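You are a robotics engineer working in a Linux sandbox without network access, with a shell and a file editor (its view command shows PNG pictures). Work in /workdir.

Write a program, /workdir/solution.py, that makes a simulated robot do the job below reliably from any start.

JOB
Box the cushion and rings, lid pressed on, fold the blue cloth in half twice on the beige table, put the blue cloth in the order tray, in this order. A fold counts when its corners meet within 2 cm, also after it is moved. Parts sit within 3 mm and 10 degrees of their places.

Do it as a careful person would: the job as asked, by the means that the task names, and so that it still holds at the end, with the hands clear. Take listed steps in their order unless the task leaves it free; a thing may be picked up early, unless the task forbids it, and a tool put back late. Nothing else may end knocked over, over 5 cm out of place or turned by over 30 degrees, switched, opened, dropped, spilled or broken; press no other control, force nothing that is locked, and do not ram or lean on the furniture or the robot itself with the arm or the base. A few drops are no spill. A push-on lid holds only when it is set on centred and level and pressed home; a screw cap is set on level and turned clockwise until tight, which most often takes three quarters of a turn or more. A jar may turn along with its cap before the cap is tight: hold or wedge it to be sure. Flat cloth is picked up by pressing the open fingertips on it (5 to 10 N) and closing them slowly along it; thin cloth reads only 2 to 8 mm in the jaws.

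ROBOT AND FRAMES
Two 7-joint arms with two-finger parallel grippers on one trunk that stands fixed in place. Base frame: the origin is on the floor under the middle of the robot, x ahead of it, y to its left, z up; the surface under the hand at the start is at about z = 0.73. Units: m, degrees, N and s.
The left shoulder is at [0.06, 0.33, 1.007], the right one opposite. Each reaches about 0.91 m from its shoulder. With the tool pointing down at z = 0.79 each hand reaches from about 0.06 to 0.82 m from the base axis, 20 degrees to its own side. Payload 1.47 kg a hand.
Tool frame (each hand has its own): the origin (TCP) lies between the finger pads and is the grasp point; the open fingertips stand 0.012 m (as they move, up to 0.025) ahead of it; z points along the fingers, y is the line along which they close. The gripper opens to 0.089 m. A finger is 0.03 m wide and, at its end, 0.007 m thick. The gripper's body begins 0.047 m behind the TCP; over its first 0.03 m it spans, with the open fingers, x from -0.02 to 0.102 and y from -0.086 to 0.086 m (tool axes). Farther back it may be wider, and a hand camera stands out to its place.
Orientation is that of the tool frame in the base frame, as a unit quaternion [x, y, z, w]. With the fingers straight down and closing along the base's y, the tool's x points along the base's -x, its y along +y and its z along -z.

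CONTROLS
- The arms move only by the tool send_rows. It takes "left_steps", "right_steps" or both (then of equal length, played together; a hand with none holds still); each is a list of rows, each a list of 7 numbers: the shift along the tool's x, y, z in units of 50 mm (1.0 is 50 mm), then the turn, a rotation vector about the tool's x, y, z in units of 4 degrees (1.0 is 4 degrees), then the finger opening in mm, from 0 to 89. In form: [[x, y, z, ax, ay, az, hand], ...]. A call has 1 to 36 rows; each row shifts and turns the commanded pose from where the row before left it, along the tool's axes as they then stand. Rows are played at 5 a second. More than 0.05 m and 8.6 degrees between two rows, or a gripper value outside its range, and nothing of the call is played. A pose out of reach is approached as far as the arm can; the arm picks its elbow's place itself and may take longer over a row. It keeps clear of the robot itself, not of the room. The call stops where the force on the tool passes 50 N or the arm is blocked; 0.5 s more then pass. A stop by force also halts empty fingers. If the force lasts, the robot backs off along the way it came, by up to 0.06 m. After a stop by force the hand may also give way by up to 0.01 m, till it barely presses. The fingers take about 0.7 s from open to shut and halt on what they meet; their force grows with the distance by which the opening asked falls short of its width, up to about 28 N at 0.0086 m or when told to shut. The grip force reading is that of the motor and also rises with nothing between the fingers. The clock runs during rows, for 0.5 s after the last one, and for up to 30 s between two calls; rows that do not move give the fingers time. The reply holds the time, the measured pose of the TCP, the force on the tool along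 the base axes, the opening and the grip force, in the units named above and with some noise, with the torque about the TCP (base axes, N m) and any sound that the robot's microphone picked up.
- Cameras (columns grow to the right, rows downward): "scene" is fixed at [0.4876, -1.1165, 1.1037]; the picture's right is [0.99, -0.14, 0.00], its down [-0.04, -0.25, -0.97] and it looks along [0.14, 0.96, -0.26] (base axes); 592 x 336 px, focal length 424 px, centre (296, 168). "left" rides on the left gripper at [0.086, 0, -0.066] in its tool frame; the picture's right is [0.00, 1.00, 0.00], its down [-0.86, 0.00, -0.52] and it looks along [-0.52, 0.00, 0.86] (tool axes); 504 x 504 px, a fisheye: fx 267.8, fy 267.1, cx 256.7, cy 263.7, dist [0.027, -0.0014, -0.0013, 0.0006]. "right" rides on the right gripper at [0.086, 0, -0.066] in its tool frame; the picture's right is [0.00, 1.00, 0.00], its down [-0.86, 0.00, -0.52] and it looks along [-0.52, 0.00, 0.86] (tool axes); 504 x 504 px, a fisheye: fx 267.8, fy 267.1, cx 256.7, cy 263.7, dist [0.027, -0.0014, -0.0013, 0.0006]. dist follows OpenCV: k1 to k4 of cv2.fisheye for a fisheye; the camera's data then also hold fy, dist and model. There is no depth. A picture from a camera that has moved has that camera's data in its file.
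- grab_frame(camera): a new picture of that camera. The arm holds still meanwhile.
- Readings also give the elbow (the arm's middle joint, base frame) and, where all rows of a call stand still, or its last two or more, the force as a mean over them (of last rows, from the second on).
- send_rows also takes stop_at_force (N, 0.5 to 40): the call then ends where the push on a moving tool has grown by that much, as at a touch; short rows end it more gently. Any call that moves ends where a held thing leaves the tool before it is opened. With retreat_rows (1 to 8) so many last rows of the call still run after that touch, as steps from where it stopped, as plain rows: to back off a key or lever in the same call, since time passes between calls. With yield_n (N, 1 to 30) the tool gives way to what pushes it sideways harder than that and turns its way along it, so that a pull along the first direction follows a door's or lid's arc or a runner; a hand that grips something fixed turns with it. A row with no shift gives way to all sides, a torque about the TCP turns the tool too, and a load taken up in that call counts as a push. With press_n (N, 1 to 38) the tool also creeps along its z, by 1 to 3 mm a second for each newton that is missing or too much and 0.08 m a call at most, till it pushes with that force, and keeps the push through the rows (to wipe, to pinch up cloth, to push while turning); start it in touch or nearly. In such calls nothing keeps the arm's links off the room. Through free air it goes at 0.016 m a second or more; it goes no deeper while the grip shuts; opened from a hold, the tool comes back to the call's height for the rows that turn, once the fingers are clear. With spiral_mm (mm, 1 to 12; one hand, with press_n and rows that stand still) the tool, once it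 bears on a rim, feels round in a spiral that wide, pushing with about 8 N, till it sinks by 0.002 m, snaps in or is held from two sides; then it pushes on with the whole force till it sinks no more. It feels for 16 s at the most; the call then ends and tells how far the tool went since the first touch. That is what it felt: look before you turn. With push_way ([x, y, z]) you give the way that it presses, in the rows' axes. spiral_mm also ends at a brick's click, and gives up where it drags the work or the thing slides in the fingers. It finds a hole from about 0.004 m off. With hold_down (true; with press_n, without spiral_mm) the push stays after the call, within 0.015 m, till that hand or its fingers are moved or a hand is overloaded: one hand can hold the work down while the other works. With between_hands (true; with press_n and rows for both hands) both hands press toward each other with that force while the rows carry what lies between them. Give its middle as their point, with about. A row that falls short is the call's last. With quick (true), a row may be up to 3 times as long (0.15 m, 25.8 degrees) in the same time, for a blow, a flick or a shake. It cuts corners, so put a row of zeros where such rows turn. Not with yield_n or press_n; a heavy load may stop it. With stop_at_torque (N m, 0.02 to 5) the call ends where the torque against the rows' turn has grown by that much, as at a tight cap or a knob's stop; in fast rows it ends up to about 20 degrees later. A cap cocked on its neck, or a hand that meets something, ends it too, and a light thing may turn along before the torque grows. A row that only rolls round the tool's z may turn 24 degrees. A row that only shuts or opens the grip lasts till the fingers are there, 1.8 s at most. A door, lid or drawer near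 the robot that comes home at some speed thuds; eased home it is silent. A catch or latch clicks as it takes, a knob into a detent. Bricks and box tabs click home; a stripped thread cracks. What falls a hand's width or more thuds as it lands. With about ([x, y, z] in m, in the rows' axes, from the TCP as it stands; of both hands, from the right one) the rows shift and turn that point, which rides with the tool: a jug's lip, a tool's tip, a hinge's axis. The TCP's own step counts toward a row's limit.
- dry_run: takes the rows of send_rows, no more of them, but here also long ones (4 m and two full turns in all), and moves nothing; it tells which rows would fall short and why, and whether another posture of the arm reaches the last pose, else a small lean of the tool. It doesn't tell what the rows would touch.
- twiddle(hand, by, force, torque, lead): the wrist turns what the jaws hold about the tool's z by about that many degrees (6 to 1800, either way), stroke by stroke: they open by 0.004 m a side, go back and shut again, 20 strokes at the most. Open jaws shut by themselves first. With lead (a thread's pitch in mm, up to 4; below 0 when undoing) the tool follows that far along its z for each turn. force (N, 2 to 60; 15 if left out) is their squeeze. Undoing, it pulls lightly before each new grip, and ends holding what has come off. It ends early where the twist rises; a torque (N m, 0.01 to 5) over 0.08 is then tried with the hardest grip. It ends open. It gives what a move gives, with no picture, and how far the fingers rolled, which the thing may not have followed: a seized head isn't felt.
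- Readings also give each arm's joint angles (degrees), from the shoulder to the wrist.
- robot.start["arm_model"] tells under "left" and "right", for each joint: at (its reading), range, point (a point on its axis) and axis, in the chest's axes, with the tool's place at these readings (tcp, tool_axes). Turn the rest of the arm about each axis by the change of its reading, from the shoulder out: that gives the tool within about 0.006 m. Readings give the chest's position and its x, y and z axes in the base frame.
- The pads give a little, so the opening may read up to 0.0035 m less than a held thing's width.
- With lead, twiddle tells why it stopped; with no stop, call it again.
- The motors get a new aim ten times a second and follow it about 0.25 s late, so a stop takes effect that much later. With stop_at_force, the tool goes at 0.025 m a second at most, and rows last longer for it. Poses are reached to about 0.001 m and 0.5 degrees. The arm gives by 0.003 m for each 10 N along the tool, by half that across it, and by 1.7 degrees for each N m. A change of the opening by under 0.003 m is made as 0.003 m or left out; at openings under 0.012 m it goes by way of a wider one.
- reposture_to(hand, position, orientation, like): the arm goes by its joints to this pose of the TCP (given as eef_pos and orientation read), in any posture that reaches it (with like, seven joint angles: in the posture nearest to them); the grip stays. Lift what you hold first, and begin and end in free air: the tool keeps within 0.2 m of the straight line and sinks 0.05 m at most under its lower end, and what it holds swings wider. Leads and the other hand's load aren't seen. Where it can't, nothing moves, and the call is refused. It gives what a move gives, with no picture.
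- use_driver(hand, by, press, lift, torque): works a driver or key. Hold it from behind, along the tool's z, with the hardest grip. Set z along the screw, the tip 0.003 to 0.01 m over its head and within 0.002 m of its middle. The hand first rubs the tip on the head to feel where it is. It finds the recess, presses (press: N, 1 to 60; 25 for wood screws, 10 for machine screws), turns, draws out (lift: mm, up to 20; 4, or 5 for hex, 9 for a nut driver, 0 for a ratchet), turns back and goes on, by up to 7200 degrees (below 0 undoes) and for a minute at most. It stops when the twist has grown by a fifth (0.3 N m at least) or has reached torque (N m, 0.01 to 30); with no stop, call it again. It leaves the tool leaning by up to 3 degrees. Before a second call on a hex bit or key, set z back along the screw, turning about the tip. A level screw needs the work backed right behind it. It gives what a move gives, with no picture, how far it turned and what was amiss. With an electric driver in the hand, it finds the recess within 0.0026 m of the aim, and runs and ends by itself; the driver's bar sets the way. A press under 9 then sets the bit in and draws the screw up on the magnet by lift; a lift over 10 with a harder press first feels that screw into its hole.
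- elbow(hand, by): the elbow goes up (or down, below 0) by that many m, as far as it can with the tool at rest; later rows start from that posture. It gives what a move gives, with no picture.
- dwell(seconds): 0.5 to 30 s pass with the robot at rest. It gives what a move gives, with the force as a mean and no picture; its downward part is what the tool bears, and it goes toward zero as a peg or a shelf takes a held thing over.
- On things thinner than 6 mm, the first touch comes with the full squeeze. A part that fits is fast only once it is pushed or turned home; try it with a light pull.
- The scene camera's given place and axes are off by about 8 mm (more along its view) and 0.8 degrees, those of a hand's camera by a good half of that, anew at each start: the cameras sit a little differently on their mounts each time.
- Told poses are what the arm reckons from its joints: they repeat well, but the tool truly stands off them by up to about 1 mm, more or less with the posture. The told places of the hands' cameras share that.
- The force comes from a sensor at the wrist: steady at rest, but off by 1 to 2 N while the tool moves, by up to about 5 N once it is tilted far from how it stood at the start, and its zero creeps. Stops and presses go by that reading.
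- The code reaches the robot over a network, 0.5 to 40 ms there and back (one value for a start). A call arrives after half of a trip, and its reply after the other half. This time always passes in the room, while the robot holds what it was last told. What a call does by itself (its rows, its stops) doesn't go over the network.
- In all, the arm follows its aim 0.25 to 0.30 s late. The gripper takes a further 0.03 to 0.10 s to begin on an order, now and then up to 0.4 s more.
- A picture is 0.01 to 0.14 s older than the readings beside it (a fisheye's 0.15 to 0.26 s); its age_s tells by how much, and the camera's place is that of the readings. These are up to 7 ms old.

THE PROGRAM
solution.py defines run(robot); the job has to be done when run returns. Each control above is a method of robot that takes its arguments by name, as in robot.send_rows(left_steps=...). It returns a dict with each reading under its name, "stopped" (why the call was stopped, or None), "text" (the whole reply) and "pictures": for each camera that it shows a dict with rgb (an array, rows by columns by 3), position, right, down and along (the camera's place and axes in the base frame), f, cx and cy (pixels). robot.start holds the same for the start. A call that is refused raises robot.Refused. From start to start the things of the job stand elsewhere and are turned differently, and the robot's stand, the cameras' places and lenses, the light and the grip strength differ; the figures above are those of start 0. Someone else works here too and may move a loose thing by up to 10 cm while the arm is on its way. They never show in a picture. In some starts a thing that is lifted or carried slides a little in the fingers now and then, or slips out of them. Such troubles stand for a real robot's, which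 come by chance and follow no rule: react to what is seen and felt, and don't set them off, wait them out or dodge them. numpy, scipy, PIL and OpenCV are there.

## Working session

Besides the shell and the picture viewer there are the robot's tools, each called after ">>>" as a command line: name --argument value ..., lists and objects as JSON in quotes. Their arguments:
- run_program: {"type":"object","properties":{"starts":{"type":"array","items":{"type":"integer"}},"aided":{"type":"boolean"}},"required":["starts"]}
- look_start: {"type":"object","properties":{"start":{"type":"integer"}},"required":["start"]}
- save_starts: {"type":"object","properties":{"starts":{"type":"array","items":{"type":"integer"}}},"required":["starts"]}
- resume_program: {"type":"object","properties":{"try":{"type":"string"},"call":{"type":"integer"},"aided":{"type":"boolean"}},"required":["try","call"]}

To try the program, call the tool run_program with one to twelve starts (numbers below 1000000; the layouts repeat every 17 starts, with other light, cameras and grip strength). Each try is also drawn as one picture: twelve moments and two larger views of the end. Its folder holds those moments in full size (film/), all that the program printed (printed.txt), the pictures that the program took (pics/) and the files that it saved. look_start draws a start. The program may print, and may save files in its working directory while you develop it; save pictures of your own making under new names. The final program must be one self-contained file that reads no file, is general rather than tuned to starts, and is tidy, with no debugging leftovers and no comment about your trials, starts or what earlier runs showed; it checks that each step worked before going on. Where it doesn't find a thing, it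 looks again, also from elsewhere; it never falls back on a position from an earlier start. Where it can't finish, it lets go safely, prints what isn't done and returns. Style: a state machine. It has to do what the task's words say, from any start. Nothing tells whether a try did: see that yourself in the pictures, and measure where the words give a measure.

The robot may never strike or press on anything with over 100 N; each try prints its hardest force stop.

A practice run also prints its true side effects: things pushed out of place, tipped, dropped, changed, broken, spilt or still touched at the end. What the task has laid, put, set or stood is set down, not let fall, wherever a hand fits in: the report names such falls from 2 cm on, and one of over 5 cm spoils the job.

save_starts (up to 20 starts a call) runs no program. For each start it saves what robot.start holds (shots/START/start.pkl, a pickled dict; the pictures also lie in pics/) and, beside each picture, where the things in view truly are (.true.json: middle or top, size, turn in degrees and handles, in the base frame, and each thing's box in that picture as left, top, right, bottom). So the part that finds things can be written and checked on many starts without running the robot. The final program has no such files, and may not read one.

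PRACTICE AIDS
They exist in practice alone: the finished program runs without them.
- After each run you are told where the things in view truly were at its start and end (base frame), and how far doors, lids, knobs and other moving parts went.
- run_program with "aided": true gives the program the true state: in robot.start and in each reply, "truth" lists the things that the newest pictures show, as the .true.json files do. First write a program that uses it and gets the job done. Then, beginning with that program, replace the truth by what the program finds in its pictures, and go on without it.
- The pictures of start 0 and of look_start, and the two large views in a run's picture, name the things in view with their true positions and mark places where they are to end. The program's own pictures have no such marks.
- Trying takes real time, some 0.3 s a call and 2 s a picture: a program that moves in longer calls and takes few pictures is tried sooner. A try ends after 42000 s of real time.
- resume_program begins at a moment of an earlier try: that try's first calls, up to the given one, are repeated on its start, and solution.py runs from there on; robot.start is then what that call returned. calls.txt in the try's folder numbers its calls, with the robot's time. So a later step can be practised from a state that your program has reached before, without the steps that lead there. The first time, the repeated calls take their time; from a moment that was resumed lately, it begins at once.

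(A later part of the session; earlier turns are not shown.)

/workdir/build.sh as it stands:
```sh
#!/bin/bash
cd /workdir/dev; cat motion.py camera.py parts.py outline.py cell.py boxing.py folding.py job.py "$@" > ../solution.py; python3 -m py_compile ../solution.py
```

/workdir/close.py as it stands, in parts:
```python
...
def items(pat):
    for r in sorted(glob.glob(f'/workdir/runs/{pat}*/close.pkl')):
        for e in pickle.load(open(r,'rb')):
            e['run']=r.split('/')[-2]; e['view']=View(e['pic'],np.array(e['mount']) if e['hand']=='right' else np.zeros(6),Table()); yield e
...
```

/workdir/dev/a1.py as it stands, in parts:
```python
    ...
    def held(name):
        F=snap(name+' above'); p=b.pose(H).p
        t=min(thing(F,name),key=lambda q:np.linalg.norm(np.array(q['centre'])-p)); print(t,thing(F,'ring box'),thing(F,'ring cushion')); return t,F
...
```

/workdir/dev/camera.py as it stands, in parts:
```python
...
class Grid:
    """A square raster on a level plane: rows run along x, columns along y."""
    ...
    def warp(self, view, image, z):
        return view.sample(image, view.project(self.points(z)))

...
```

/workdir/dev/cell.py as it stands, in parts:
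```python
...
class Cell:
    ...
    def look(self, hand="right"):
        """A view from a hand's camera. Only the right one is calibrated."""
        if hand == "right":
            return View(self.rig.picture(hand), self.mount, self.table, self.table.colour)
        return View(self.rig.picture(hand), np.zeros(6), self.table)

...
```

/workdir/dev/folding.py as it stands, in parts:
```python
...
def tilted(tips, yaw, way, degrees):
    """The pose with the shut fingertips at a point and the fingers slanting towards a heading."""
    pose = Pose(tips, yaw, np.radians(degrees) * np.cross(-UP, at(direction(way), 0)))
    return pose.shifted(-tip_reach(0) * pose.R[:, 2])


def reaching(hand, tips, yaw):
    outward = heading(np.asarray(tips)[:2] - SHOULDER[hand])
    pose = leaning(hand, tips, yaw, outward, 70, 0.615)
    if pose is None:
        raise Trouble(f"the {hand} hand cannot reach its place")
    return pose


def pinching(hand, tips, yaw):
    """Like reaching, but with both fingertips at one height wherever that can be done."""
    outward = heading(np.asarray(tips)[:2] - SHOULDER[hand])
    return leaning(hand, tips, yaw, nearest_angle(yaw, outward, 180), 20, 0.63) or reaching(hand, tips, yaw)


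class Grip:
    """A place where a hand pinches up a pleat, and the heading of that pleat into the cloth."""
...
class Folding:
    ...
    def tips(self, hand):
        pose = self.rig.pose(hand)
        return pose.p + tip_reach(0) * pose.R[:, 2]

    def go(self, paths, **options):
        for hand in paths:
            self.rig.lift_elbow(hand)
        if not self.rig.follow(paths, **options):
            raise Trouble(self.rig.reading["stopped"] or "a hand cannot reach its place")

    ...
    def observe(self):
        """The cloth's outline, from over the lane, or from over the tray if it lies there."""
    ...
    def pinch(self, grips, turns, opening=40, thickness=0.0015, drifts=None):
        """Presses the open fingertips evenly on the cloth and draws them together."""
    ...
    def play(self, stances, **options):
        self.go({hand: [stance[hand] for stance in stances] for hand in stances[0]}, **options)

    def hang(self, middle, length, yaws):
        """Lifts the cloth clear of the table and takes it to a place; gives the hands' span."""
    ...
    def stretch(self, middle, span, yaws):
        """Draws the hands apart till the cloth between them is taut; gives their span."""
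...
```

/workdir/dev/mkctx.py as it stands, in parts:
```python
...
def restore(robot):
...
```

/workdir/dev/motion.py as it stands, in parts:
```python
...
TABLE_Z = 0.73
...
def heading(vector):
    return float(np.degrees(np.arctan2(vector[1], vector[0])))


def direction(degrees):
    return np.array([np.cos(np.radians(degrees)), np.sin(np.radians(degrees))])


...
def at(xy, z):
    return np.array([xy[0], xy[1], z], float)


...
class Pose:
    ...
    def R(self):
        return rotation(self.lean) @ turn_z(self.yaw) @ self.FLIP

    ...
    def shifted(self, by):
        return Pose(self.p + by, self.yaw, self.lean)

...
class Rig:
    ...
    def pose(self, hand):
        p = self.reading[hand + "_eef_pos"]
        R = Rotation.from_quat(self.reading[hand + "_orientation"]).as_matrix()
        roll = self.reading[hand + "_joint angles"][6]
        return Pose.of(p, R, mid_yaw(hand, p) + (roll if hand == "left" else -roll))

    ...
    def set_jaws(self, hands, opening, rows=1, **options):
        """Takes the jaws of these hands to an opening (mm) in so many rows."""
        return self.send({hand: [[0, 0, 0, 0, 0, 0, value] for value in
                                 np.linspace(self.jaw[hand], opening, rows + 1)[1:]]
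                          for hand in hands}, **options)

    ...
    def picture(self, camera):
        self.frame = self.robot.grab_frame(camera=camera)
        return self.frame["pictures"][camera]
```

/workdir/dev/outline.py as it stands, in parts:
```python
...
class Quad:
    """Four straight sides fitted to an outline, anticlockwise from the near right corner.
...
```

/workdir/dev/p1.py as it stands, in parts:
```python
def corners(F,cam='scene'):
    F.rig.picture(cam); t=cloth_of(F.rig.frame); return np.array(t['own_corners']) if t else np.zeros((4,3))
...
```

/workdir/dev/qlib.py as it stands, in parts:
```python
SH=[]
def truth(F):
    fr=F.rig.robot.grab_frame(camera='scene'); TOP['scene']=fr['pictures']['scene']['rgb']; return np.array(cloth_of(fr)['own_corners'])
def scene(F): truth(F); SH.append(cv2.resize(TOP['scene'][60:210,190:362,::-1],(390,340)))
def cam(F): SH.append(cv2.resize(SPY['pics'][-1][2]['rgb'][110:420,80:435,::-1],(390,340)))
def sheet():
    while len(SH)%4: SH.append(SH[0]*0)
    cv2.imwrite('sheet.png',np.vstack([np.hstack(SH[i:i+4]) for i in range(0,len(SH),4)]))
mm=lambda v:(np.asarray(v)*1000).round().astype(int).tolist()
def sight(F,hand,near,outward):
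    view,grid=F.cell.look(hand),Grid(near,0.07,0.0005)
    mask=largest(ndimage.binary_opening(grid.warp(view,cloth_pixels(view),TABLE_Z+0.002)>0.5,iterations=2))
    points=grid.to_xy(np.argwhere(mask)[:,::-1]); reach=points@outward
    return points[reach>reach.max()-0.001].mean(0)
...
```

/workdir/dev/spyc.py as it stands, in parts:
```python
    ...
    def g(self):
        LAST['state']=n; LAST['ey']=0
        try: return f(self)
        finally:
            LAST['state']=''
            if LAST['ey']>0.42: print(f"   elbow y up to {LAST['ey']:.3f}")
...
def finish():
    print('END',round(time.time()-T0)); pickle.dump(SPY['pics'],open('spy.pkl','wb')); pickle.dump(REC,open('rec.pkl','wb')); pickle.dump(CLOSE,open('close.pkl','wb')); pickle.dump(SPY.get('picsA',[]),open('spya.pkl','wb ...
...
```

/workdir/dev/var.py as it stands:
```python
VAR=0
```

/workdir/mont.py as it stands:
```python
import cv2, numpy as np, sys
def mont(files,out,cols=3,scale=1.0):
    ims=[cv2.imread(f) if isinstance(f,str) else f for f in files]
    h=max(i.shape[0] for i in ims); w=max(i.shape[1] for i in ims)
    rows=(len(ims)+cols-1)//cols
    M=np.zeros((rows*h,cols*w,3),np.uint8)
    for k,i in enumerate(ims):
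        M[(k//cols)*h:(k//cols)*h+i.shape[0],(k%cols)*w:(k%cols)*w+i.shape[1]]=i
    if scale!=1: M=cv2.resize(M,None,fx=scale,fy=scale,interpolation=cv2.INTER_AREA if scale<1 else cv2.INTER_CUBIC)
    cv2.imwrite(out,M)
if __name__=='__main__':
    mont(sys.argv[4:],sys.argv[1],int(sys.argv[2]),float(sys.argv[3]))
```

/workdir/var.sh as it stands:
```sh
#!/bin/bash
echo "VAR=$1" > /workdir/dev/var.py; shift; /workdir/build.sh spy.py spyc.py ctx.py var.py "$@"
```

```bash
cd /workdir && cat dev/qlib.py dev/q3.py dev/q1.py; echo ------; cat dev/spy.py dev/spyc.py dev/full.py dev/mkctx.py dev/ctx.py | cut -c1-260
```

```text
SH=[]
def truth(F):
    fr=F.rig.robot.grab_frame(camera='scene'); TOP['scene']=fr['pictures']['scene']['rgb']; return np.array(cloth_of(fr)['own_corners'])
def scene(F): truth(F); SH.append(cv2.resize(TOP['scene'][60:210,190:362,::-1],(390,340)))
def cam(F): SH.append(cv2.resize(SPY['pics'][-1][2]['rgb'][110:420,80:435,::-1],(390,340)))
def sheet():
    while len(SH)%4: SH.append(SH[0]*0)
    cv2.imwrite('sheet.png',np.vstack([np.hstack(SH[i:i+4]) for i in range(0,len(SH),4)]))
mm=lambda v:(np.asarray(v)*1000).round().astype(int).tolist()
def sight(F,hand,near,outward):
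    view,grid=F.cell.look(hand),Grid(near,0.07,0.0005)
    mask=largest(ndimage.binary_opening(grid.warp(view,cloth_pixels(view),TABLE_Z+0.002)>0.5,iterations=2))
    points=grid.to_xy(np.argwhere(mask)[:,::-1]); reach=points@outward
    return points[reach>reach.max()-0.001].mean(0)
SIDE={'left':1,'right':-1}
def land(F,goal,press,drifts,op,report):
    rig=F.rig
    F.go({h:[goal[h].shifted(0.04*UP)] for h in goal},step=0.02,rest=1); report('above')
    for h in goal: rig.picture(h); cam(F)
    F.go({h:[goal[h].shifted(0.006*UP)] for h in goal},step=0.012,rest=1); report('low')
    hs=[h for h in goal if press[h]]; ns=[h for h in goal if not press[h]]
    if hs:
        rig.follow({h:[goal[h].shifted(-0.005*UP)] for h in hs},step=0.01,stop_at_force=3); rig.press(hs,5,2); report('down')
        F.stroke([13,*np.linspace(13,op+3,6)[1:]],{h:drifts[h] for h in hs},5); report('stroked')
    if ns: rig.set_jaws(ns,13); rig.set_jaws(ns,op,3); report('opened')
    F.held.clear(); rig.follow({h:[rig.pose(h).shifted(0.04*UP)] for h in goal},step=0.015,rest=3); report('free')
    for h in goal: rig.picture(h); cam(F)
def fold1(F,q,press,op=38,inset=0.027,h0=0.115):
    rig=F.rig; fw=heading(q.middles[1]-q.middles[3]); c={'left':q.corners[2],'right':q.corners[1]}; X=direction(0)
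    out={h:fw+45*SIDE[h] for h in c}; grip=lambda h:Grip(c[h]-inset*direction(out[h]),out[h]+180)
    F.go({h:[pinching(h,at(grip(h).xy-0.03*direction(fw),TABLE_Z+0.07),180+out[h])] for h in c},jaw=op,rest=2)
    c={h:sight(F,h,c[h],direction(out[h])) for h in c}
    C=truth(F); top={h:np.argmin(np.linalg.norm(C[:,:2]-c[h],axis=1)) for h in c}; print('sighted',{h:mm(at(c[h],TABLE_Z)-C[top[h]]) for h in c})
    F.wrist_yaw=lambda h,g,t:180+out[h]; dr=0.00035*op
    F.pinch({h:grip(h) for h in c},{h:0 for h in c},op,drifts={h:-dr*direction(fw+90*SIDE[h]) for h in c})
    yaws={h:180+45*SIDE[h] for h in c}; xh=F.lane+(0.20,0); L=0.285
    span=F.hang(xh+0.09*X,L,yaws); span=F.stretch(xh+0.09*X,span,yaws)
    st=lambda x,z:F.stance(xh+x*X,TABLE_Z+z,span,90,yaws); xr=0.02-(L-0.025-h0)/0.85
    F.play([st(0.09,L+0.015),st(0.02,L-0.025),st(xr,h0),st(xr+0.04,h0),st(xr+0.10,0.07)],step=0.025,rest=2); scene(F)
    C=truth(F); low={h:[i for i in np.argsort(-SIDE[h]*C[:,1]) if i not in top.values()][0] for h in c}; C0=C
    d={h:sight(F,h,F.tips(h)[:2]+(0.05,0.03*SIDE[h]),direction(45*SIDE[h])) for h in c}; cam(F)
    print('sighted',{h:mm(at(d[h],TABLE_Z)-C[low[h]]) for h in c},'ahead',{h:mm(d[h]-F.tips(h)[:2]) for h in c})
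    fw=heading(d['left']-d['right'])-90; dv={h:dr*direction(fw+90*SIDE[h]) for h in c}
    def report(tag):
        C=truth(F); print(f'{tag:8}',*[f"{h[0]} top-low {mm(C[top[h]]-C[low[h]])} slid {mm((C-C0)[low[h],:2])} tip {mm((C[top[h]]-F.tips(h))@turn_z(fw+45*SIDE[h]))}" for h in c])
    land(F,{h:pinching(h,at(d[h]-inset*direction(fw+45*SIDE[h])-dv[h],TABLE_Z),180+fw+45*SIDE[h]) for h in c},press,dv,op,report)
    F.outline=F.observe(); SH.append(cv2.resize(TOP['im'][70:410,60:450],(390,340)))
def fold2(F,q,press,op=44,h0=0.115,share=0.5):
    rig=F.rig; h='right'; fw=heading(q.middles[0]-q.middles[2]); F.wrist_yaw=lambda h,g,t:nearest_angle(g.inward,90)
    F.go({h:[pinching(h,at(q.middles[0]-0.05*direction(fw),TABLE_Z+0.07),180+fw)]},jaw=op,rest=2)
    K,H=sight(F,h,q.corners[0],direction(fw-45)),sight(F,h,q.corners[1],direction(fw+45)); fw=heading(H-K)-90; w=np.linalg.norm(H-K)*share
    C=truth(F); o=np.argsort(C[:,1]); order=[*sorted(o[2:],key=lambda i:-C[i,2]),*sorted(o[:2],key=lambda i:C[i,2])]; print('sighted',mm(at(H,TABLE_Z)-C[order[2:]]),'width',mm(H-K))
    F.pinch({h:Grip(H-w*direction(fw+90)-0.02*direction(fw),fw+180)},{h:0},op,0.003)
    yaws={h:90}; X=direction(-90); xh=F.lane+(0.13,-0.05); L=0.285
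    F.hang(xh+0.09*X,L,yaws); scene(F); st=lambda x,z:F.stance(xh+x*X,TABLE_Z+z,0,90,yaws); xr=0.02-(L-0.025-h0)/0.85
    F.play([st(0.09,L+0.015),st(0.02,L-0.025),st(xr,h0),st(xr+0.04,h0),st(xr+0.10,0.07)],step=0.025,rest=2); C0=truth(F)
    t=F.tips(h)[:2]; K,H=sight(F,h,t+(-0.075,-0.05),direction(-135)),sight(F,h,t+(0.075,-0.05),direction(-45)); cam(F); fw=heading(H-K)-90
    print('sighted',mm(at(H,TABLE_Z)-C0[order[:2]]),'width',mm(H-K),'ahead',mm(H-t))
    def report(tag):
        C=truth(F); print(f'{tag:8}',mm(C[order[1:]]-C[order[0]]),'slid',mm((C-C0)[order[0],:2]),'xy',mm(max(np.linalg.norm((a-b)[:2]) for a in C for b in C)),'max',mm(max(np.linalg.norm(a-b) for a in C for b in C)))
    land(F,{h:pinching(h,at(H-w*direction(fw+90)-0.02*direction(fw),TABLE_Z+0.003),180+fw)},{h:press},{h:(0,0)},op,report)
    F.outline=F.observe(); SH.append(cv2.resize(TOP['im'][70:410,60:450],(390,340)))
def run(robot):
    job=restore(robot); F=job.folding
    try:
        F.outline=F.observe(); fold1(F,Quad(F.outline),{'left':True,'right':VAR>0})
        fold2(F,Quad(F.outline),True)
    except Trouble as e: print('TROUBLE',e)
    finally: sheet(); finish()
SH=[]
def spread_of(F,tag,ref):
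    fr=F.rig.robot.grab_frame(camera='scene'); C=np.array(cloth_of(fr)['own_corners']); D=(C-C.mean(0))@turn_z(ref)
    print(tag,(D*1000).round().astype(int).tolist(),'z',round(1000*(C[:,2].mean()-TABLE_Z)),'xy',round(1000*max(np.linalg.norm((a-b)[:2]) for a in C for b in C)),'max',round(1000*max(np.linalg.norm(a-b) for a in C for b in C)),'w',F.rig.width('left')); return C
def cam(F,h='left'): SH.append(cv2.resize(F.rig.picture(h)['rgb'][130:400,100:410,::-1],(390,340)))
def sheet():
    while len(SH)%4: SH.append(SH[0]*0)
    cv2.imwrite('sheet.png',np.vstack([np.hstack(SH[i:i+4]) for i in range(0,len(SH),4)]))
def run(robot):
    job=restore(robot); F=job.folding; rig=F.rig; tray=F.cell.tray; h='left'
    try:
        F.outline=F.observe(); q=Quad(F.outline); c=q.corners; F.withdraw({'right':Cell.PARK['right']})
        op,d,force=((84,0.024,4),(60,0.024,10))[VAR]
        inward=heading(c[3]-c[1]); C=spread_of(F,'start',inward); xy=C.mean(0)[:2]+d*direction(inward); yaw=nearest_angle(inward,135)
        down=pinching(h,at(xy,TABLE_Z),yaw); down=down.shifted((tip_reach(op/1000)-tip_reach(0))*UP)
        F.go({h:[reaching(h,at(xy,F.CLEAR_Z),yaw),down.shifted(0.03*UP)]},jaw=op,rest=1); cam(F)
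        rig.move(h,down.shifted(-0.004*UP),step=0.012,stop_at_force=3); rig.press([h],force,3); cam(F)
        jaws=[*np.linspace(op,13,round((op-13)/6)+1),0,0]
        rows=[[0,0,(tip_reach(a/1000)-tip_reach(b/1000))/0.05,0,0,0,b] for a,b in zip(jaws,jaws[1:])]; n=len(rows)//2
        rig.send({h:rows[:n]},press_n=force); cam(F); rig.send({h:rows[n:]},press_n=force)
        if rig.squeeze(h)<14: rig.shut(h)
        cam(F); spread_of(F,'pinched',inward)
        rig.set_jaws([h],20); rig.move(h,rig.pose(h).shifted(0.05*UP),step=0.01,rest=3); rig.set_jaws([h],80,2); cam(F); spread_of(F,'released',inward)
        xy=spread_of(F,'later',inward).mean(0)[:2]+0.02*direction(inward); op=44
        down=pinching(h,at(xy,TABLE_Z),yaw); rig.move(h,down.shifted(0.03*UP),jaw=op)
        rig.move(h,down.shifted(-0.004*UP),step=0.012,stop_at_force=3); rig.press([h],force,3)
        rig.send({h:[[0,0,0,0,0,0,b] for b in (38,32,26,20,13,0,0)]},press_n=force)
        if rig.squeeze(h)<14: rig.shut(h)
        spread_of(F,'regrip',inward); F.held[h]=yaw-inward
        way=nearest_angle(tray.yaw+45,135,90); y2=yaw+nearest_angle(way+180-inward,180); end=tray.middle+0.085*direction(way); back=direction(way+180)
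        F.go({h:[reaching(h,at(xy+0.03*direction(inward),TABLE_Z+0.12),yaw),reaching(h,at((xy+end+0.26*back)/2,TABLE_Z+0.26),(yaw+y2)/2),reaching(h,at(end+0.26*back,TABLE_Z+0.26),y2)]},step=0.03,rest=3)
        spread_of(F,'hang',way+180); SH.append(cv2.resize(rig.robot.grab_frame(camera='scene')['pictures']['scene']['rgb'][20:190,130:330,::-1],(390,340)))
        F.go({h:[reaching(h,at(end+g*back,TABLE_Z+z),y2) for g,z in ((0.23,0.21),(0.16,0.16),(0.02,0.022),(0,0.012))]},step=0.028,rest=1); spread_of(F,'laid',way+180)
        rig.set_jaws([h],20); F.held.clear(); rig.move(h,rig.pose(h).shifted(0.06*UP),step=0.01,rest=2); rig.set_jaws([h],80,2); cam(F); spread_of(F,'free',way+180)
        F.outline=Outline(F.find_tray(),tray.middle); print(_obs(F,rig,F.outline)); SH.append(cv2.resize(TOP['im'][70:410,60:450],(390,340)))
    except Trouble as e: print('TROUBLE',e)
    finally: sheet(); finish()
------


# ---- debugging (development only) ----
import sys, time, pickle, functools
T0=time.time(); SPY={'pics':[]}
NAMES={'box':'ring box','lid':'ring box lid','cushion':'ring cushion','ring':'copper ring'}
def thing(r,name): return [t for t in (r.get('truth') or []) if t['name']==name]
def vs(rig,b):
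    if b is None: return 'None'
    T=thing(getattr(rig,'frame',{}),NAMES[b.shape.name]); s=f'{b.shape.name} {b.p.round(4)} yaw {b.yaw:.1f} tilt {b.tilt:.1f} sup {b.support:.2f}'
    if T:
        t=min(T,key=lambda t:np.linalg.norm(t['centre']-b.p)); s+=f" err {((b.p-t['centre'])*1000).round(1)} {(b.yaw-t['yaw']+90)%180-90:.1f} truetilt {t['tilt']}"
    return s
def spy(cls,name,after):
    f=getattr(cls,name)
    @functools.wraps(f)
    def g(self,*a,**k):
        r=f(self,*a,**k); rig=getattr(self,'rig',self); m=after(self,rig,r,*a)
        if m: print(f"{rig.reading['time']:6.1f} {name}",m)
        return r
    setattr(cls,name,g)
def _send(s,rig,r,*a):
    R=rig.reading; x={k:v for k,v in R.items() if 'as much as was asked' not in str(v) and not k.startswith(('left_','right_','chest','left joints','right joints','stops so')) and k not in('time','stopped','text','pictures','truth')}
    st=R['stopped'] if R['stopped'] and 'as much as was asked' not in R['stopped'] else ''
    return f'{x} {st}' if x or st else None
spy(Rig,'send',_send)
def _pic(s,rig,r,*a):
    SPY['pics'].append((rig.reading['time'],a[0],r,rig.frame.get('truth'),{k:v for k,v in rig.reading.items() if k not in('pictures','truth','text')}))
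spy(Rig,'picture',_pic)
spy(Rig,'shut',lambda s,rig,r,h,*a:f"w {rig.width(h)} F {rig.reading[h+'_grasp_force']}")
spy(Boxing,'measure',lambda s,rig,r,*a:vs(rig,r))
spy(Boxing,'see_held',lambda s,rig,r,*a:vs(rig,r)+f" inhand {(rig.pose('right').R.T@(r.p-rig.pose('right').p)*1000).round(1)} was {(a[0].p*1000).round(1)}")
spy(Boxing,'find_box',lambda s,rig,r,*a:vs(rig,s.box))
spy(Boxing,'sink',lambda s,rig,r,*a:f"short {r*1000:.1f} off {((rig.pose('right').p-a[0].p)[:2]*1000).round(1)} stop {rig.stopped}")
spy(Boxing,'enter_by_corner',lambda s,rig,r,*a:f"stop {rig.stopped} F {rig.force('right')}")
spy(Boxing,'empty_pockets',lambda s,rig,r,*a:str(r))
spy(Boxing,'free_place',lambda s,rig,r,*a:str(r))
spy(Boxing,'calibrate',lambda s,rig,r,*a:f'{(s.cell.mount[:3]*1000).round(1)} {np.degrees(s.cell.mount[3:]).round(2)}')
TOP={'n':0,'im':None}
def cloth_of(r):
    t=thing(r,'blue cloth'); return t[0] if t else None
def tpx(q): return (int((q[1]-TOP['c'][1])*1000+260),int((q[0]-TOP['c'][0])*1000+240))
def tsave(): cv2.imwrite(f"top{TOP['n']:02d}.png",TOP['im'])
def _obs(s,rig,o,*a):
    _,cam,pic=SPY['pics'][-1][:3]
    v=View(pic,s.cell.mount,s.cell.table) if cam=='right' else View(pic,np.zeros(6),s.cell.table)
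    TOP['c']=c=s.lane+(0.16,0) if cam=='right' else s.cell.tray.middle; g=Grid(c,0.26,0.001)
    im=g.warp(v,v.rgb,0.732)[20:500,:,::-1].copy(); TOP['im']=im; TOP['n']+=1
    if not o.found: tsave(); return 'not found'
    for k in o.corners:
        if k.clean:
            for l in k.legs: cv2.line(im,tpx(k.p),tpx(k.p+l.way*l.length),(255,255,255),1)
    t=cloth_of(rig.frame); m=f'top{TOP["n"]} cover {o.cover:.2f}'; Q=Quad(o)
    if t:
        C=np.array(t['own_corners'])
        for i,q in enumerate(C): cv2.circle(im,tpx(q),3,(0,0,255),-1); cv2.putText(im,str(i),(tpx(q)[0]+4,tpx(q)[1]),0,0.6,(0,255,255),2)
        if Q.flaw<0.02: m+=f" true {(np.linalg.norm(C-np.roll(C,1,0),axis=1)*1000).round().astype(int)} diag {(np.linalg.norm(C[:2]-C[2:],axis=1)*1000).round().astype(int)}"
    if Q.flaw<0.02: m+=f" quad {(Q.sides*1000).round().astype(int)} flaw {Q.flaw*1000:.0f}"
    cv2.putText(im,f"{TOP['n']} f{s.folds}",(5,20),0,0.8,(0,255,255),2); tsave()
    return m
spy(Folding,'observe',_obs)
REC=[]; LAST={'state':'','w':{},'lev':{},'m0':{},'ey':0}
def rec(rig,tag,**k):
    if LAST['state'] not in ('first_fold','second_fold','deliver'): return
    fr=rig.robot.grab_frame(camera='scene'); t=cloth_of(fr)
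    REC.append(dict(k,t=rig.reading['time'],state=LAST['state'],tag=tag,top=TOP['n'],C=np.array(t['own_corners']) if t else None,im=fr['pictures']['scene']['rgb'],
                    tips={h:rig.pose(h).p+0.025*rig.pose(h).R[:,2] for h in SHOULDER},yaw={h:rig.pose(h).yaw for h in SHOULDER},w={h:rig.width(h) for h in SHOULDER}))
for _n in ('hang','lay','let_go'): spy(Folding,_n,lambda s,rig,r,*a,n=_n:rec(rig,n))
_sj=Rig.set_jaws
def sj(self,hands,opening,*a,**k):
    if opening==16: rec(self,'laid')
    return _sj(self,hands,opening,*a,**k)
Rig.set_jaws=sj
spy(Folding,'lay_doubled',lambda s,rig,r,*a:rec(rig,'let_go'))
def _state(n):
    f=getattr(Folding,n)
    def g(self):
        LAST['state']=n; LAST['ey']=0
        try: return f(self)
        finally:
            LAST['state']=''
            if LAST['ey']>0.42: print(f"   elbow y up to {LAST['ey']:.3f}")
    setattr(Folding,n,g)
for _n in ('size_up','draw_out','open_out','turn_out','first_fold','second_fold','deliver'): _state(_n)
def _bal(rig,h):
    R=rig.pose(h).R; f=R.T@(rig.force(h)-LAST['m0'][h][0]); m=R.T@(np.array(rig.reading[h+'_moment'])-LAST['m0'][h][1])
    return f"{(m[0]+0.024*f[1])/(0.0235*max(3,-f[2])):+.1f}/{np.degrees(R.T@rig.pose(h).lean)[0]:.1f}"
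_snd=Rig.send
def snd(self,rows,**o):
    if o.get('stop_at_force')==6: LAST['m0']={h:(self.force(h),np.array(self.reading[h+'_moment'])) for h in rows}; LAST['lev']={h:'' for h in rows}
    r=_snd(self,rows,**o); LAST['ey']=max(LAST['ey'],self.reading['left_elbow'][1])
    if o.get('press_n')==Folding.PINCH_N:
        for h in rows:
            if rows[h][-1][6]==0: LAST['w'][h]=self.width(h)
            elif rows[h][0][6]==rows[h][-1][6] and h in LAST['m0']: LAST['lev'][h]+=' '+_bal(self,h)
    return r
Rig.send=snd
_le=Rig.lift_elbow
def le(self,h):
    a=self.reading; _le(self,h)
    if self.reading is not a: print(f"{self.reading['time']:6.1f} elbow {h} {a[h+'_elbow']} -> {self.reading[h+'_elbow']} tcp {np.round(a[h+'_eef_pos'],2)}")
Rig.lift_elbow=le
_pinch=Folding.pinch
def pinch(self,grips,*a,**k):
    for h,g in grips.items():
        d=direction(g.inward+90)*0.02; cv2.line(TOP['im'],tpx(g.xy-d),tpx(g.xy+d),(0,255,0),2); cv2.putText(TOP['im'],h[0],tpx(g.xy+0.012),0,0.6,(0,255,0),2)
    tsave()
    rec(self.rig,'before',grips={h:(g.xy,g.inward) for h,g in grips.items()})
    try:
        _pinch(self,grips,*a,**k); rec(self.rig,'pinched')
    finally: print(f"{self.rig.reading['time']:6.1f} pinch",*[f"{h[0]} {LAST['w'].get(h,0)*1000:.1f}>{self.rig.width(h)*1000:.1f}mm {self.rig.squeeze(h):.0f}N {LAST['lev'].get(h,'')}" for h in grips])
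Folding.pinch=pinch
_scoop=Folding.scoop
def scoop(self,crease,along):
    rec(self.rig,'before',grips={'left':(crease,along)})
    try: _scoop(self,crease,along); rec(self.rig,'pinched')
    finally: print(f"{self.rig.reading['time']:6.1f} scoop {self.rig.width('left')*1000:.1f}")
Folding.scoop=scoop
CLOSE=[]
def closeups(F,hand,tag):
    Q=Quad(F.outline); rig=F.rig
    if Q.flaw>0.03: return
    CLOSE.append(dict(tag=tag+'_top',top=TOP['n'],pic=SPY['pics'][-1][2],hand=SPY['pics'][-1][1],C=(cloth_of(rig.frame) or {}).get('own_corners'),Q=Q.corners,mount=F.cell.mount))
    if tag=='flat': return
    for k,yaw in ((1,135),(2,225))[:2 if tag=='strip' else 1]:
        for n,(back,z) in enumerate(((0.07,0.80),(0.0,0.785))):
            try: F.go({hand:[reaching(hand,at(Q.corners[k]+back*direction(yaw),z-0.02),yaw)]},jaw=89,rest=2)
            except Trouble as e: print('closeup',e); continue
            pic=rig.picture(hand); SPY['pics'].pop()
            CLOSE.append(dict(tag=f'{tag}_{k}{n}',top=TOP['n'],pic=pic,hand=hand,C=(cloth_of(rig.frame) or {}).get('own_corners'),Q=Q.corners,mount=F.cell.mount))
        F.cell.rise(hand)
spy(Folding,'stretch',lambda s,rig,r,*a:f"{a[1]:.3f} -> {r:.3f}")
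def _lane(s,rig,r,*a):
    cell=s.cell; t=[x for x in thing(rig.frame,'order tray')]; T=cell.tray
    print('CTX',repr((cell.mount.tolist(),cell.table.colour.tolist(),cell.table.corner.tolist(),(cell.board.middle.tolist(),*(2*cell.board.half).tolist(),cell.board.yaw))))
    SPY['picsA']=SPY['pics']; SPY['pics']=SPY['pics'][-1:]
    return f"lane {s.lane.round(3)} tray {T.middle.round(3)} {T.half.round(3)} {T.yaw%90:.1f}"+(f" true {t[0].get('top',t[0].get('centre'))} {t[0]['yaw']%90}" if t else '')
spy(Folding,'find_lane',_lane)
_insp=Folding.inspect
def insp(self):
    try: return _insp(self)
    finally: print(f"{self.rig.reading['time']:6.1f} inspect",_obs(self,self.rig,self.outline),f"in tray {self.cell.tray.distance(self.outline.rim).max():.3f}" if self.outline.found else '')
Folding.inspect=insp
spy(Rig,'unwind',lambda s,rig,r,h:None)
def finish():
    print('END',round(time.time()-T0)); pickle.dump(SPY['pics'],open('spy.pkl','wb')); pickle.dump(REC,open('rec.pkl','wb')); pickle.dump(CLOSE,open('close.pkl','wb')); pickle.dump(SPY.get('picsA',[]),open('spya.pkl','wb')); sys.stdout=sys.__stdout__
def capped(job,minutes):
    for n in ('draw out','turn out','size up'):
        st=job.states[n]
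        def step(f=st.step,st=st,n=n):
            if time.time()-T0>60*minutes and (n!='size up' or not job.folding.folds):
                st.tries=0; raise Trouble('out of time')
            return f()
        st.step=step
def cycles(job):
    F=job.folding; su=job.states['size up'].step; ins=job.states['inspect'].step
    def size_up():
        n=su(); tag={'first fold':'flat','second fold':'strip','deliver':'square'}.get(n)
        if tag: closeups(F,'right',tag)
        return n
    def inspect():
        try: ins()
        except Trouble as e: print('  trouble:',e)
        if F.outline.found: closeups(F,'left','tray')
        F.folds=0; F.avoid=F.cell.tray.middle+(-0.1,0.1); return 'size up'
    job.states['size up'].step=size_up; job.states['inspect'].step=inspect
    for st in job.states.values(): st.tries*=3
def run(robot):
    sys.stdout=open('log.txt','w',1)
    job=Job(robot); cycles(job); capped(job,75)
    Folding.STROKE=bool(int(abs(robot.start['pictures']['scene']['position'][0])*10000)%2); print('STROKE',Folding.STROKE)
    try: job.run()
    finally: finish()
import glob,re,json,numpy as np
D={}
for r in sorted(glob.glob('/workdir/runs/*/log.txt')):
    log=open(r).read(); m=re.search(r'CTX (.*)',log); l=re.search(r'lane \[(.*?)\] tray \[(.*?)\] \[(.*?)\] (\S+)',log)
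    j=glob.glob(r[:-7]+'pics/000_scene.json')
    if m and l and j:
        f=lambda s:[float(x) for x in s.split()]
        D[tuple(np.round(json.load(open(j[0]))['position'],3).tolist())]=(eval(m.group(1)),f(l.group(1)),f(l.group(2)),f(l.group(3)),float(l.group(4)))
open('/workdir/dev/ctx.py','w').write('CTX='+repr(D)+'''
def restore(robot):
    sys.stdout=open('log.txt','w',1)
    job=Job(robot); cell,F=job.cell,job.folding
    p=np.array(robot.grab_frame(camera='scene')['pictures']['scene']['position'])
    c,lane,tm,th,ty=CTX[min(CTX,key=lambda k:np.linalg.norm(p-k))]
    cell.mount=np.array(c[0]); cell.table.colour=np.array(c[1],np.float32); cell.table.corner=np.array(c[2]); cell.board=Patch(*c[3])
    cell.tray=Patch(tm,2*th[0],2*th[1],ty); F.lane=np.array([max(c[2][0]+0.08,0.33),lane[1]])
    print('CTX',repr(c)); print(f'lane {F.lane} tray {np.array(tm)} {np.array(th)} {ty}')
    return job
''')
print(len(D))
CTX={(0.488, -1.116, 1.104): (([0.00270161669815917, -0.004691014188579713, 0.0015692595736939484, 0.004748411175302664, 0.006245256800014563, -0.002726061026181028], [168.0, 152.0, 131.0], [0.19049999999999995, -0.5083536101906986], ([0.3597295880317688, -0.2
def restore(robot):
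    sys.stdout=open('log.txt','w',1)
    job=Job(robot); cell,F=job.cell,job.folding
    p=np.array(robot.grab_frame(camera='scene')['pictures']['scene']['position'])
    c,lane,tm,th,ty=CTX[min(CTX,key=lambda k:np.linalg.norm(p-k))]
    cell.mount=np.array(c[0]); cell.table.colour=np.array(c[1],np.float32); cell.table.corner=np.array(c[2]); cell.board=Patch(*c[3])
    cell.tray=Patch(tm,2*th[0],2*th[1],ty); F.lane=np.array([max(c[2][0]+0.08,0.33),lane[1]])
    print('CTX',repr(c)); print(f'lane {F.lane} tray {np.array(tm)} {np.array(th)} {ty}')
    return job
```

```bash
cd /workdir && cat runs/043_start3/log.txt | cut -c1-230; ls runs/043_start3; tail -3 runs/043_start3/calls.txt | cut -c1-200; cat sumlog.sh; cat tops.py; cat rec.py
```

```text
CTX ([-0.00029766006642936455, 0.003318019558499683, 0.00032716273479472516, -0.006681681663502404, 0.009454171675500745, -0.004968568442640699], [131.0, 116.0, 93.0], [0.20700000000000002, -0.4072], ([0.38648998737335205, -0.1535
lane [0.33  0.131] tray [0.381 0.445] [0.116 0.115] 80.0
 315.4 elbow left [-0.1449, 0.394, 1.213] -> [-0.1401, 0.326, 1.2278] tcp [0.28 0.4  1.  ]
 317.2 observe top1 cover 1.04 true [307 305 306 304] diag [435 430] quad [297 304 313 308] flaw 8
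sighted {'left': [-6, -5, -5], 'right': [-2, 4, -5]}
 330.7 pinch l 1.9>1.9mm 25N  +1.1/-0.3 +0.2/-0.1 r 2.4>2.4mm 25N  -1.1/0.3 -0.2/0.1
 337.6 stretch 0.232 -> 0.247
sighted {'left': [-6, -3, -2], 'right': [-2, 3, -4]} ahead {'left': [45, 13], 'right': [30, -14]}
above    l top-low [-1, -18, 52] slid [1, 0] tip [29, -6, 14] r top-low [9, 16, 42] slid [0, 0] tip [33, 7, 6]
low      l top-low [0, -20, 19] slid [-2, 2] tip [29, -5, 14] r top-low [8, 17, 3] slid [0, -1] tip [33, 7, 6]
down     l top-low [0, -21, 16] slid [-1, 2] tip [29, -5, 14] r top-low [7, 17, 3] slid [0, -1] tip [33, 6, 6]
stroked  l top-low [-11, -6, 19] slid [11, 0] tip [29, -5, 18] r top-low [8, 17, 3] slid [-1, -1] tip [33, 6, 6]
opened   l top-low [-11, -6, 19] slid [11, 0] tip [29, -5, 18] r top-low [1, 8, 3] slid [-2, -4] tip [36, -7, -1]
free     l top-low [-7, 1, 13] slid [11, 0] tip [36, -4, -27] r top-low [5, 10, 3] slid [-2, -4] tip [38, -3, -38]
 357.5 observe top2 cover 0.49 true [ 12 279  15 289] diag [278 289] quad [139 292 148 316] flaw 10
sighted [[0, 4, -5], [-5, -6, -8]] width [140, 1]
 385.4 shut w 0.0024 F 25.3
 387.5 pinch r 5.7>48.1mm 2N  -0.4/-0.1 +0.1/-0.2
TROUBLE the pinch has missed the cloth, or a layer of it
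END 248
calls.txt
close.pkl
film
film.png
log.txt
pics
printed.txt
rec.pkl
sheet.png
solution.py
spy.pkl
spya.pkl
top01.png
top02.png
247 384.4 s send_rows
248 385.4 s send_rows
249 387.5 s send_rows
#!/bin/bash
# usage: sumlog.sh NNN
for d in /workdir/runs/$1_start*; do echo "== $(basename $d) $(grep END $d/log.txt | cut -c1-14)"; grep -E "TROUBLE|send|Error" $d/log.txt | grep -v "snap'" | cut -c1-${2:-140} | uniq -c | head -${3:-6}; done
import sys,glob,cv2,numpy as np
from mont import mont
runs=sorted(glob.glob(f'runs/{sys.argv[1]}*')); sc=float(sys.argv[2]) if len(sys.argv)>2 else 0.65
L=[sorted(glob.glob(r+'/top*.png')) for r in runs]; n=max(map(len,L)); F=[]
for r,l in zip(runs,L):
    l=[cv2.imread(f) for f in l]
    if l: cv2.putText(l[0],r.split('_')[-1],(5,45),0,0.8,(0,255,0),2)
    F+=l+[np.zeros((10,10,3),np.uint8)]*(n-len(l))
mont(F,'v/a.png',n,sc)
import sys,glob,pickle,numpy as np,itertools
for r in sorted(glob.glob(f'runs/{sys.argv[1]}*/rec.pkl')):
    R=pickle.load(open(r,'rb')); line=''
    for e in R:
        C=e['C']
        if e['tag']=='before':
            if line: print(line)
            line=f"{r.split('/')[1][9:]:>6} top{e['top']} {e['state'][:6]}"; pairs=None
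            if C is None: continue
            if e['state']=='first_fold':
                o=np.argsort(C[:,1]); pairs=[tuple(sorted(p,key=lambda i:C[i,0])) for p in (o[:2],o[2:])]
                g=e['grips']; line+=' off '+str([int(round(1000*(np.linalg.norm(C[b,:2]-g[h][0])-np.linalg.norm(C[a,:2]-g[h][0])))) for (a,b),h in zip(pairs,('right','left'))])+' len '+str([int(1000*np.linalg.norm(C[a]-C[b])) for a,b in pairs])
            elif e['state']=='second_fold':
                o=np.argsort(C[:,1]); rt=sorted(o[:2],key=lambda i:C[i,2]); lf=sorted(o[2:],key=lambda i:(i-rt[0])%2==0); order=[lf[0],lf[1],rt[1],rt[0]]; pairs=[(order[0],k) for k in order[1:]]
            else: pairs=[(order[0],k) for k in order[1:]] if 'order' in dir() else [(0,1),(0,2),(0,3)]
            if e['state']!='deliver': continue
        if C is None or pairs is None: continue
        if e['tag']=='pinched': line+=' w '+'/'.join(f'{1000*w:.1f}' for w in e['w'].values() if w<0.02); continue
        if e['tag']=='lay': continue
        line+=f" | {e['tag'][:4]} "+' '.join(','.join(str(int(round(v))) for v in 1000*(C[b]-C[a])[:3 if e['tag']=='hang' else 2]) for a,b in pairs)
        if e['tag']=='let_go' and e['state']!='first_fold': line+=f" MAX {max(np.linalg.norm(a-b) for a,b in itertools.combinations(C,2))*1000:.0f}"
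    if line: print(line)
```

View /workdir/runs/043_start3/sheet.png

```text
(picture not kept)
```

```bash
cd /workdir
cat >> dev/qlib.py <<'EOF'
def top(F,hand,centre,half=0.195):
    v=F.cell.look(hand); g=Grid(centre,half,half/195); SH.append(g.warp(v,v.rgb,0.733)[365:25:-1,::-1,::-1].copy()[:340,:390])
def label(t): cv2.putText(SH[-1],str(t),(5,22),0,0.7,(0,255,255),2)
def worst(C): return f"xy {mm(max(np.linalg.norm((a-b)[:2]) for a in C for b in C))} 3d {mm(max(np.linalg.norm(a-b) for a in C for b in C))}"
EOF
cat > dev/q4.py <<'EOF'
SIDE={'left':1,'right':-1}
def fold1(F,q,op=38,inset=0.024,h0=0.115):
    rig=F.rig; fw=heading(q.middles[1]-q.middles[3]); c={'left':q.corners[2],'right':q.corners[1]}; X=direction(0)
    out={h:fw+45*SIDE[h] for h in c}; grip=lambda h:Grip(c[h]-inset*direction(out[h]),out[h]+180)
    F.go({h:[pinching(h,at(grip(h).xy-0.03*direction(fw),TABLE_Z+0.07),180+out[h])] for h in c},jaw=op,rest=2)
    c={h:sight(F,h,c[h],direction(out[h])) for h in c}
    C=truth(F); hi={h:np.argmin(np.linalg.norm(C[:,:2]-c[h],axis=1)) for h in c}
    F.wrist_yaw=lambda h,g,t:180+out[h]; dr=0.00035*op
    F.pinch({h:grip(h) for h in c},{h:0 for h in c},op,drifts={h:-dr*direction(fw+90*SIDE[h]) for h in c})
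    yaws={h:180+45*SIDE[h] for h in c}; xh=F.lane+(0.20,0); L=0.285
    span=F.hang(xh+0.09*X,L,yaws); span=F.stretch(xh+0.09*X,span,yaws)
    def st(x,z,slant=0,twist=0):
        return {h:(tilted(at(xh+x*X+SIDE[h]*span/2*direction(90),TABLE_Z+z),yaws[h]+twist*SIDE[h],0,slant) if slant else reaching(h,at(xh+x*X+SIDE[h]*span/2*direction(90),TABLE_Z+z),yaws[h]+twist*SIDE[h])) for h in c}
    xat=lambda z:0.02-(L-0.025-z)/0.85; xr=xat(h0)
    tracks={'plain':[(0.09,L+0.015),(0.02,L-0.025),(xr,h0)],
            'twist':[(0.09,L+0.015,0,35),(0.02,L-0.025,0,35),(xr,h0,0,35)],
            'untwist':[(0.09,L+0.015,0,-35),(0.02,L-0.025,0,-35),(xr,h0,0,-35)],
            'deep':[(0.09,L+0.015),(0.02,L-0.025),(xat(0.06),0.06),(xr+0.01,h0)]}
    for name,track in tracks.items():
        F.play([st(0.0,L+0.04),st(0.09,L+0.04,*track[0][2:])],step=0.035,rest=2)
        F.play([st(*t) for t in track]+[st(xr+0.04,h0),st(xr+0.08,0.085,30)],step=0.025,rest=2)
        C=truth(F); low={h:[i for i in np.argsort(-SIDE[h]*C[:,1]) if i not in hi.values()][0] for h in c}
        print(name,'bottom',mm(C[low['left']]-C[low['right']]),'ahead',mm(C[low['left'],:2]-F.tips('left')[:2]),mm(C[low['right'],:2]-F.tips('right')[:2]))
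        top(F,'right',xh); label(name)
    C0=C; d={h:sight(F,h,F.tips(h)[:2]+(0.07,0.03*SIDE[h]),direction(45*SIDE[h])) for h in c}
    print('sighted',{h:mm(at(d[h],TABLE_Z)-C[low[h]]) for h in c})
    fw=heading(d['left']-d['right'])-90; mid=(d['left']+d['right'])/2-0.707*inset*direction(fw)
    def report(tag):
        C=truth(F); print(f'{tag:8}',*[f"{h[0]} top-low {mm(C[hi[h]]-C[low[h]])} slid {mm((C-C0)[low[h],:2])}" for h in c])
    goal=lambda z:{h:tilted(at(mid+SIDE[h]*(span+0.006)/2*direction(fw+90),TABLE_Z+z),180+fw+45*SIDE[h],fw,30) for h in c}
    F.play([goal(0.05)],step=0.02,rest=1); report('above'); scene(F)
    F.play([goal(0.014)],step=0.012,rest=1); report('low'); rig.picture('right'); cam(F)
    rig.set_jaws(c,13); rig.set_jaws(c,22,2); report('opened'); F.held.clear()
    F.go({h:[rig.pose(h).shifted(-0.045*rig.pose(h).R[:,2])] for h in c},step=0.012,rest=2); report('free'); rig.picture('right'); cam(F)
    F.outline=F.observe(); top(F,'right',F.outline.centre)
def run(robot):
    job=restore(robot); F=job.folding
    try:
        F.outline=F.observe(); fold1(F,Quad(F.outline))
    except Trouble as e: print('TROUBLE',e)
    finally: sheet(); finish()
EOF
./var.sh 0 qlib.py q4.py
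```

```text
(no output)
```

>>> resume_program --try "029_start3" --call 190 --aided true

```text
start 3: the program ran to its end; ended at 395 s after 57 calls; force stops 0; side effects: none; picture: runs/044_start3/film.png
truly, at the start (base frame, m): ring box middle [0.292, -0.216, 0.747], turned 126.0 degrees; ring cushion middle [0.439, -0.122, 0.751], turned -162.0 degrees; copper ring middle [0.392, -0.191, 0.75], turned 118.0 degrees; copper ring middle [0.266, -0.353, 0.741], turned -18.0 degrees; copper ring middle [0.324, -0.357, 0.741], turned 132.0 degrees; ring box lid middle [0.292, -0.05, 0.754], turned -125.0 degrees; blue cloth middle [0.431, 0.129, 0.746], its own corners [[0.494, 0.043, 0.731], [0.43, 0.132, 0.731], [0.338, 0.237, 0.731], [0.498, 0.132, 0.731]], 28% lying open; beige table top [0.596, 0.152, 0.73], turned 90.0 degrees; order tray top [0.382, 0.446, 0.734], turned -100.0 degrees; grey work board middle [0.377, -0.156, 0.737], turned -75.0 degrees
truly, at the end (base frame, m): ring box middle [0.619, -0.266, 0.738], turned 180.0 degrees; ring box lid middle [0.619, -0.266, 0.762], turned 180.0 degrees; blue cloth middle [0.481, 0.129, 0.737], its own corners [[0.505, -0.028, 0.75], [0.587, 0.252, 0.739], [0.594, 0.256, 0.731], [0.488, -0.034, 0.731]], 44% lying open; beige table top [0.596, 0.152, 0.73], turned 90.0 degrees; order tray top [0.382, 0.446, 0.734], turned -100.0 degrees; order tray middle [0.382, 0.446, 0.744], turned -100.0 degrees; grey work board middle [0.377, -0.156, 0.737], turned -75.0 degrees
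```

```bash
cd /workdir && tail -n +4 runs/044_start3/log.txt | cut -c1-200
```

```text
 317.2 observe top1 cover 1.05 true [307 305 306 304] diag [435 430] quad [297 304 313 309] flaw 7
 330.2 pinch l 2.4>1.9mm 24N  +0.4/0.0 +0.0/-0.2 r 2.4>2.4mm 25N  -1.0/0.3 -0.5/-0.2
 335.8 stretch 0.237 -> 0.242
plain bottom [74, 290, 1] ahead [128, 19] [53, -30]
twist bottom [86, 288, 1] ahead [144, 21] [58, -24]
 354.0 elbow right [0.0699, -0.189, 1.2689] -> [0.0831, -0.2009, 1.274] tcp [0.45 0.01 0.84]
untwist bottom [102, 284, 1] ahead [149, -13] [47, -54]
 364.8 elbow right [0.0821, -0.2001, 1.274] -> [0.0949, -0.2121, 1.2779] tcp [0.45 0.01 0.84]
deep bottom [87, 287, 1] ahead [122, 3] [35, -42]
sighted {'left': [-6, -3, -2], 'right': [0, 2, -1]}
above    l top-low [-26, -7, 72] slid [13, -2] r top-low [4, 5, 60] slid [-2, 0]
 378.3 elbow left [0.193, 0.3999, 1.2639] -> [0.196, 0.373, 1.268] tcp [0.54 0.24 0.8 ]
 379.5 elbow right [0.0961, -0.1579, 1.247] -> [0.1421, -0.1991, 1.2611] tcp [0.47 0.   0.8 ]
low      l top-low [-26, -7, 36] slid [13, -2] r top-low [6, 5, 23] slid [-4, -1]
opened   l top-low [-7, -5, 11] slid [12, 0] r top-low [9, 2, 16] slid [-7, -3]
 383.9 elbow left [0.2228, 0.3959, 1.2471] -> [0.2228, 0.3959, 1.2471] tcp [0.54 0.24 0.77]
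free     l top-low [-7, -4, 8] slid [13, 0] r top-low [17, 6, 19] slid [-6, -3]
 394.4 observe top2 cover 0.48 true [ 26 292  11 309] diag [298 303] quad [128 310 162 288] flaw 14
END 270
```

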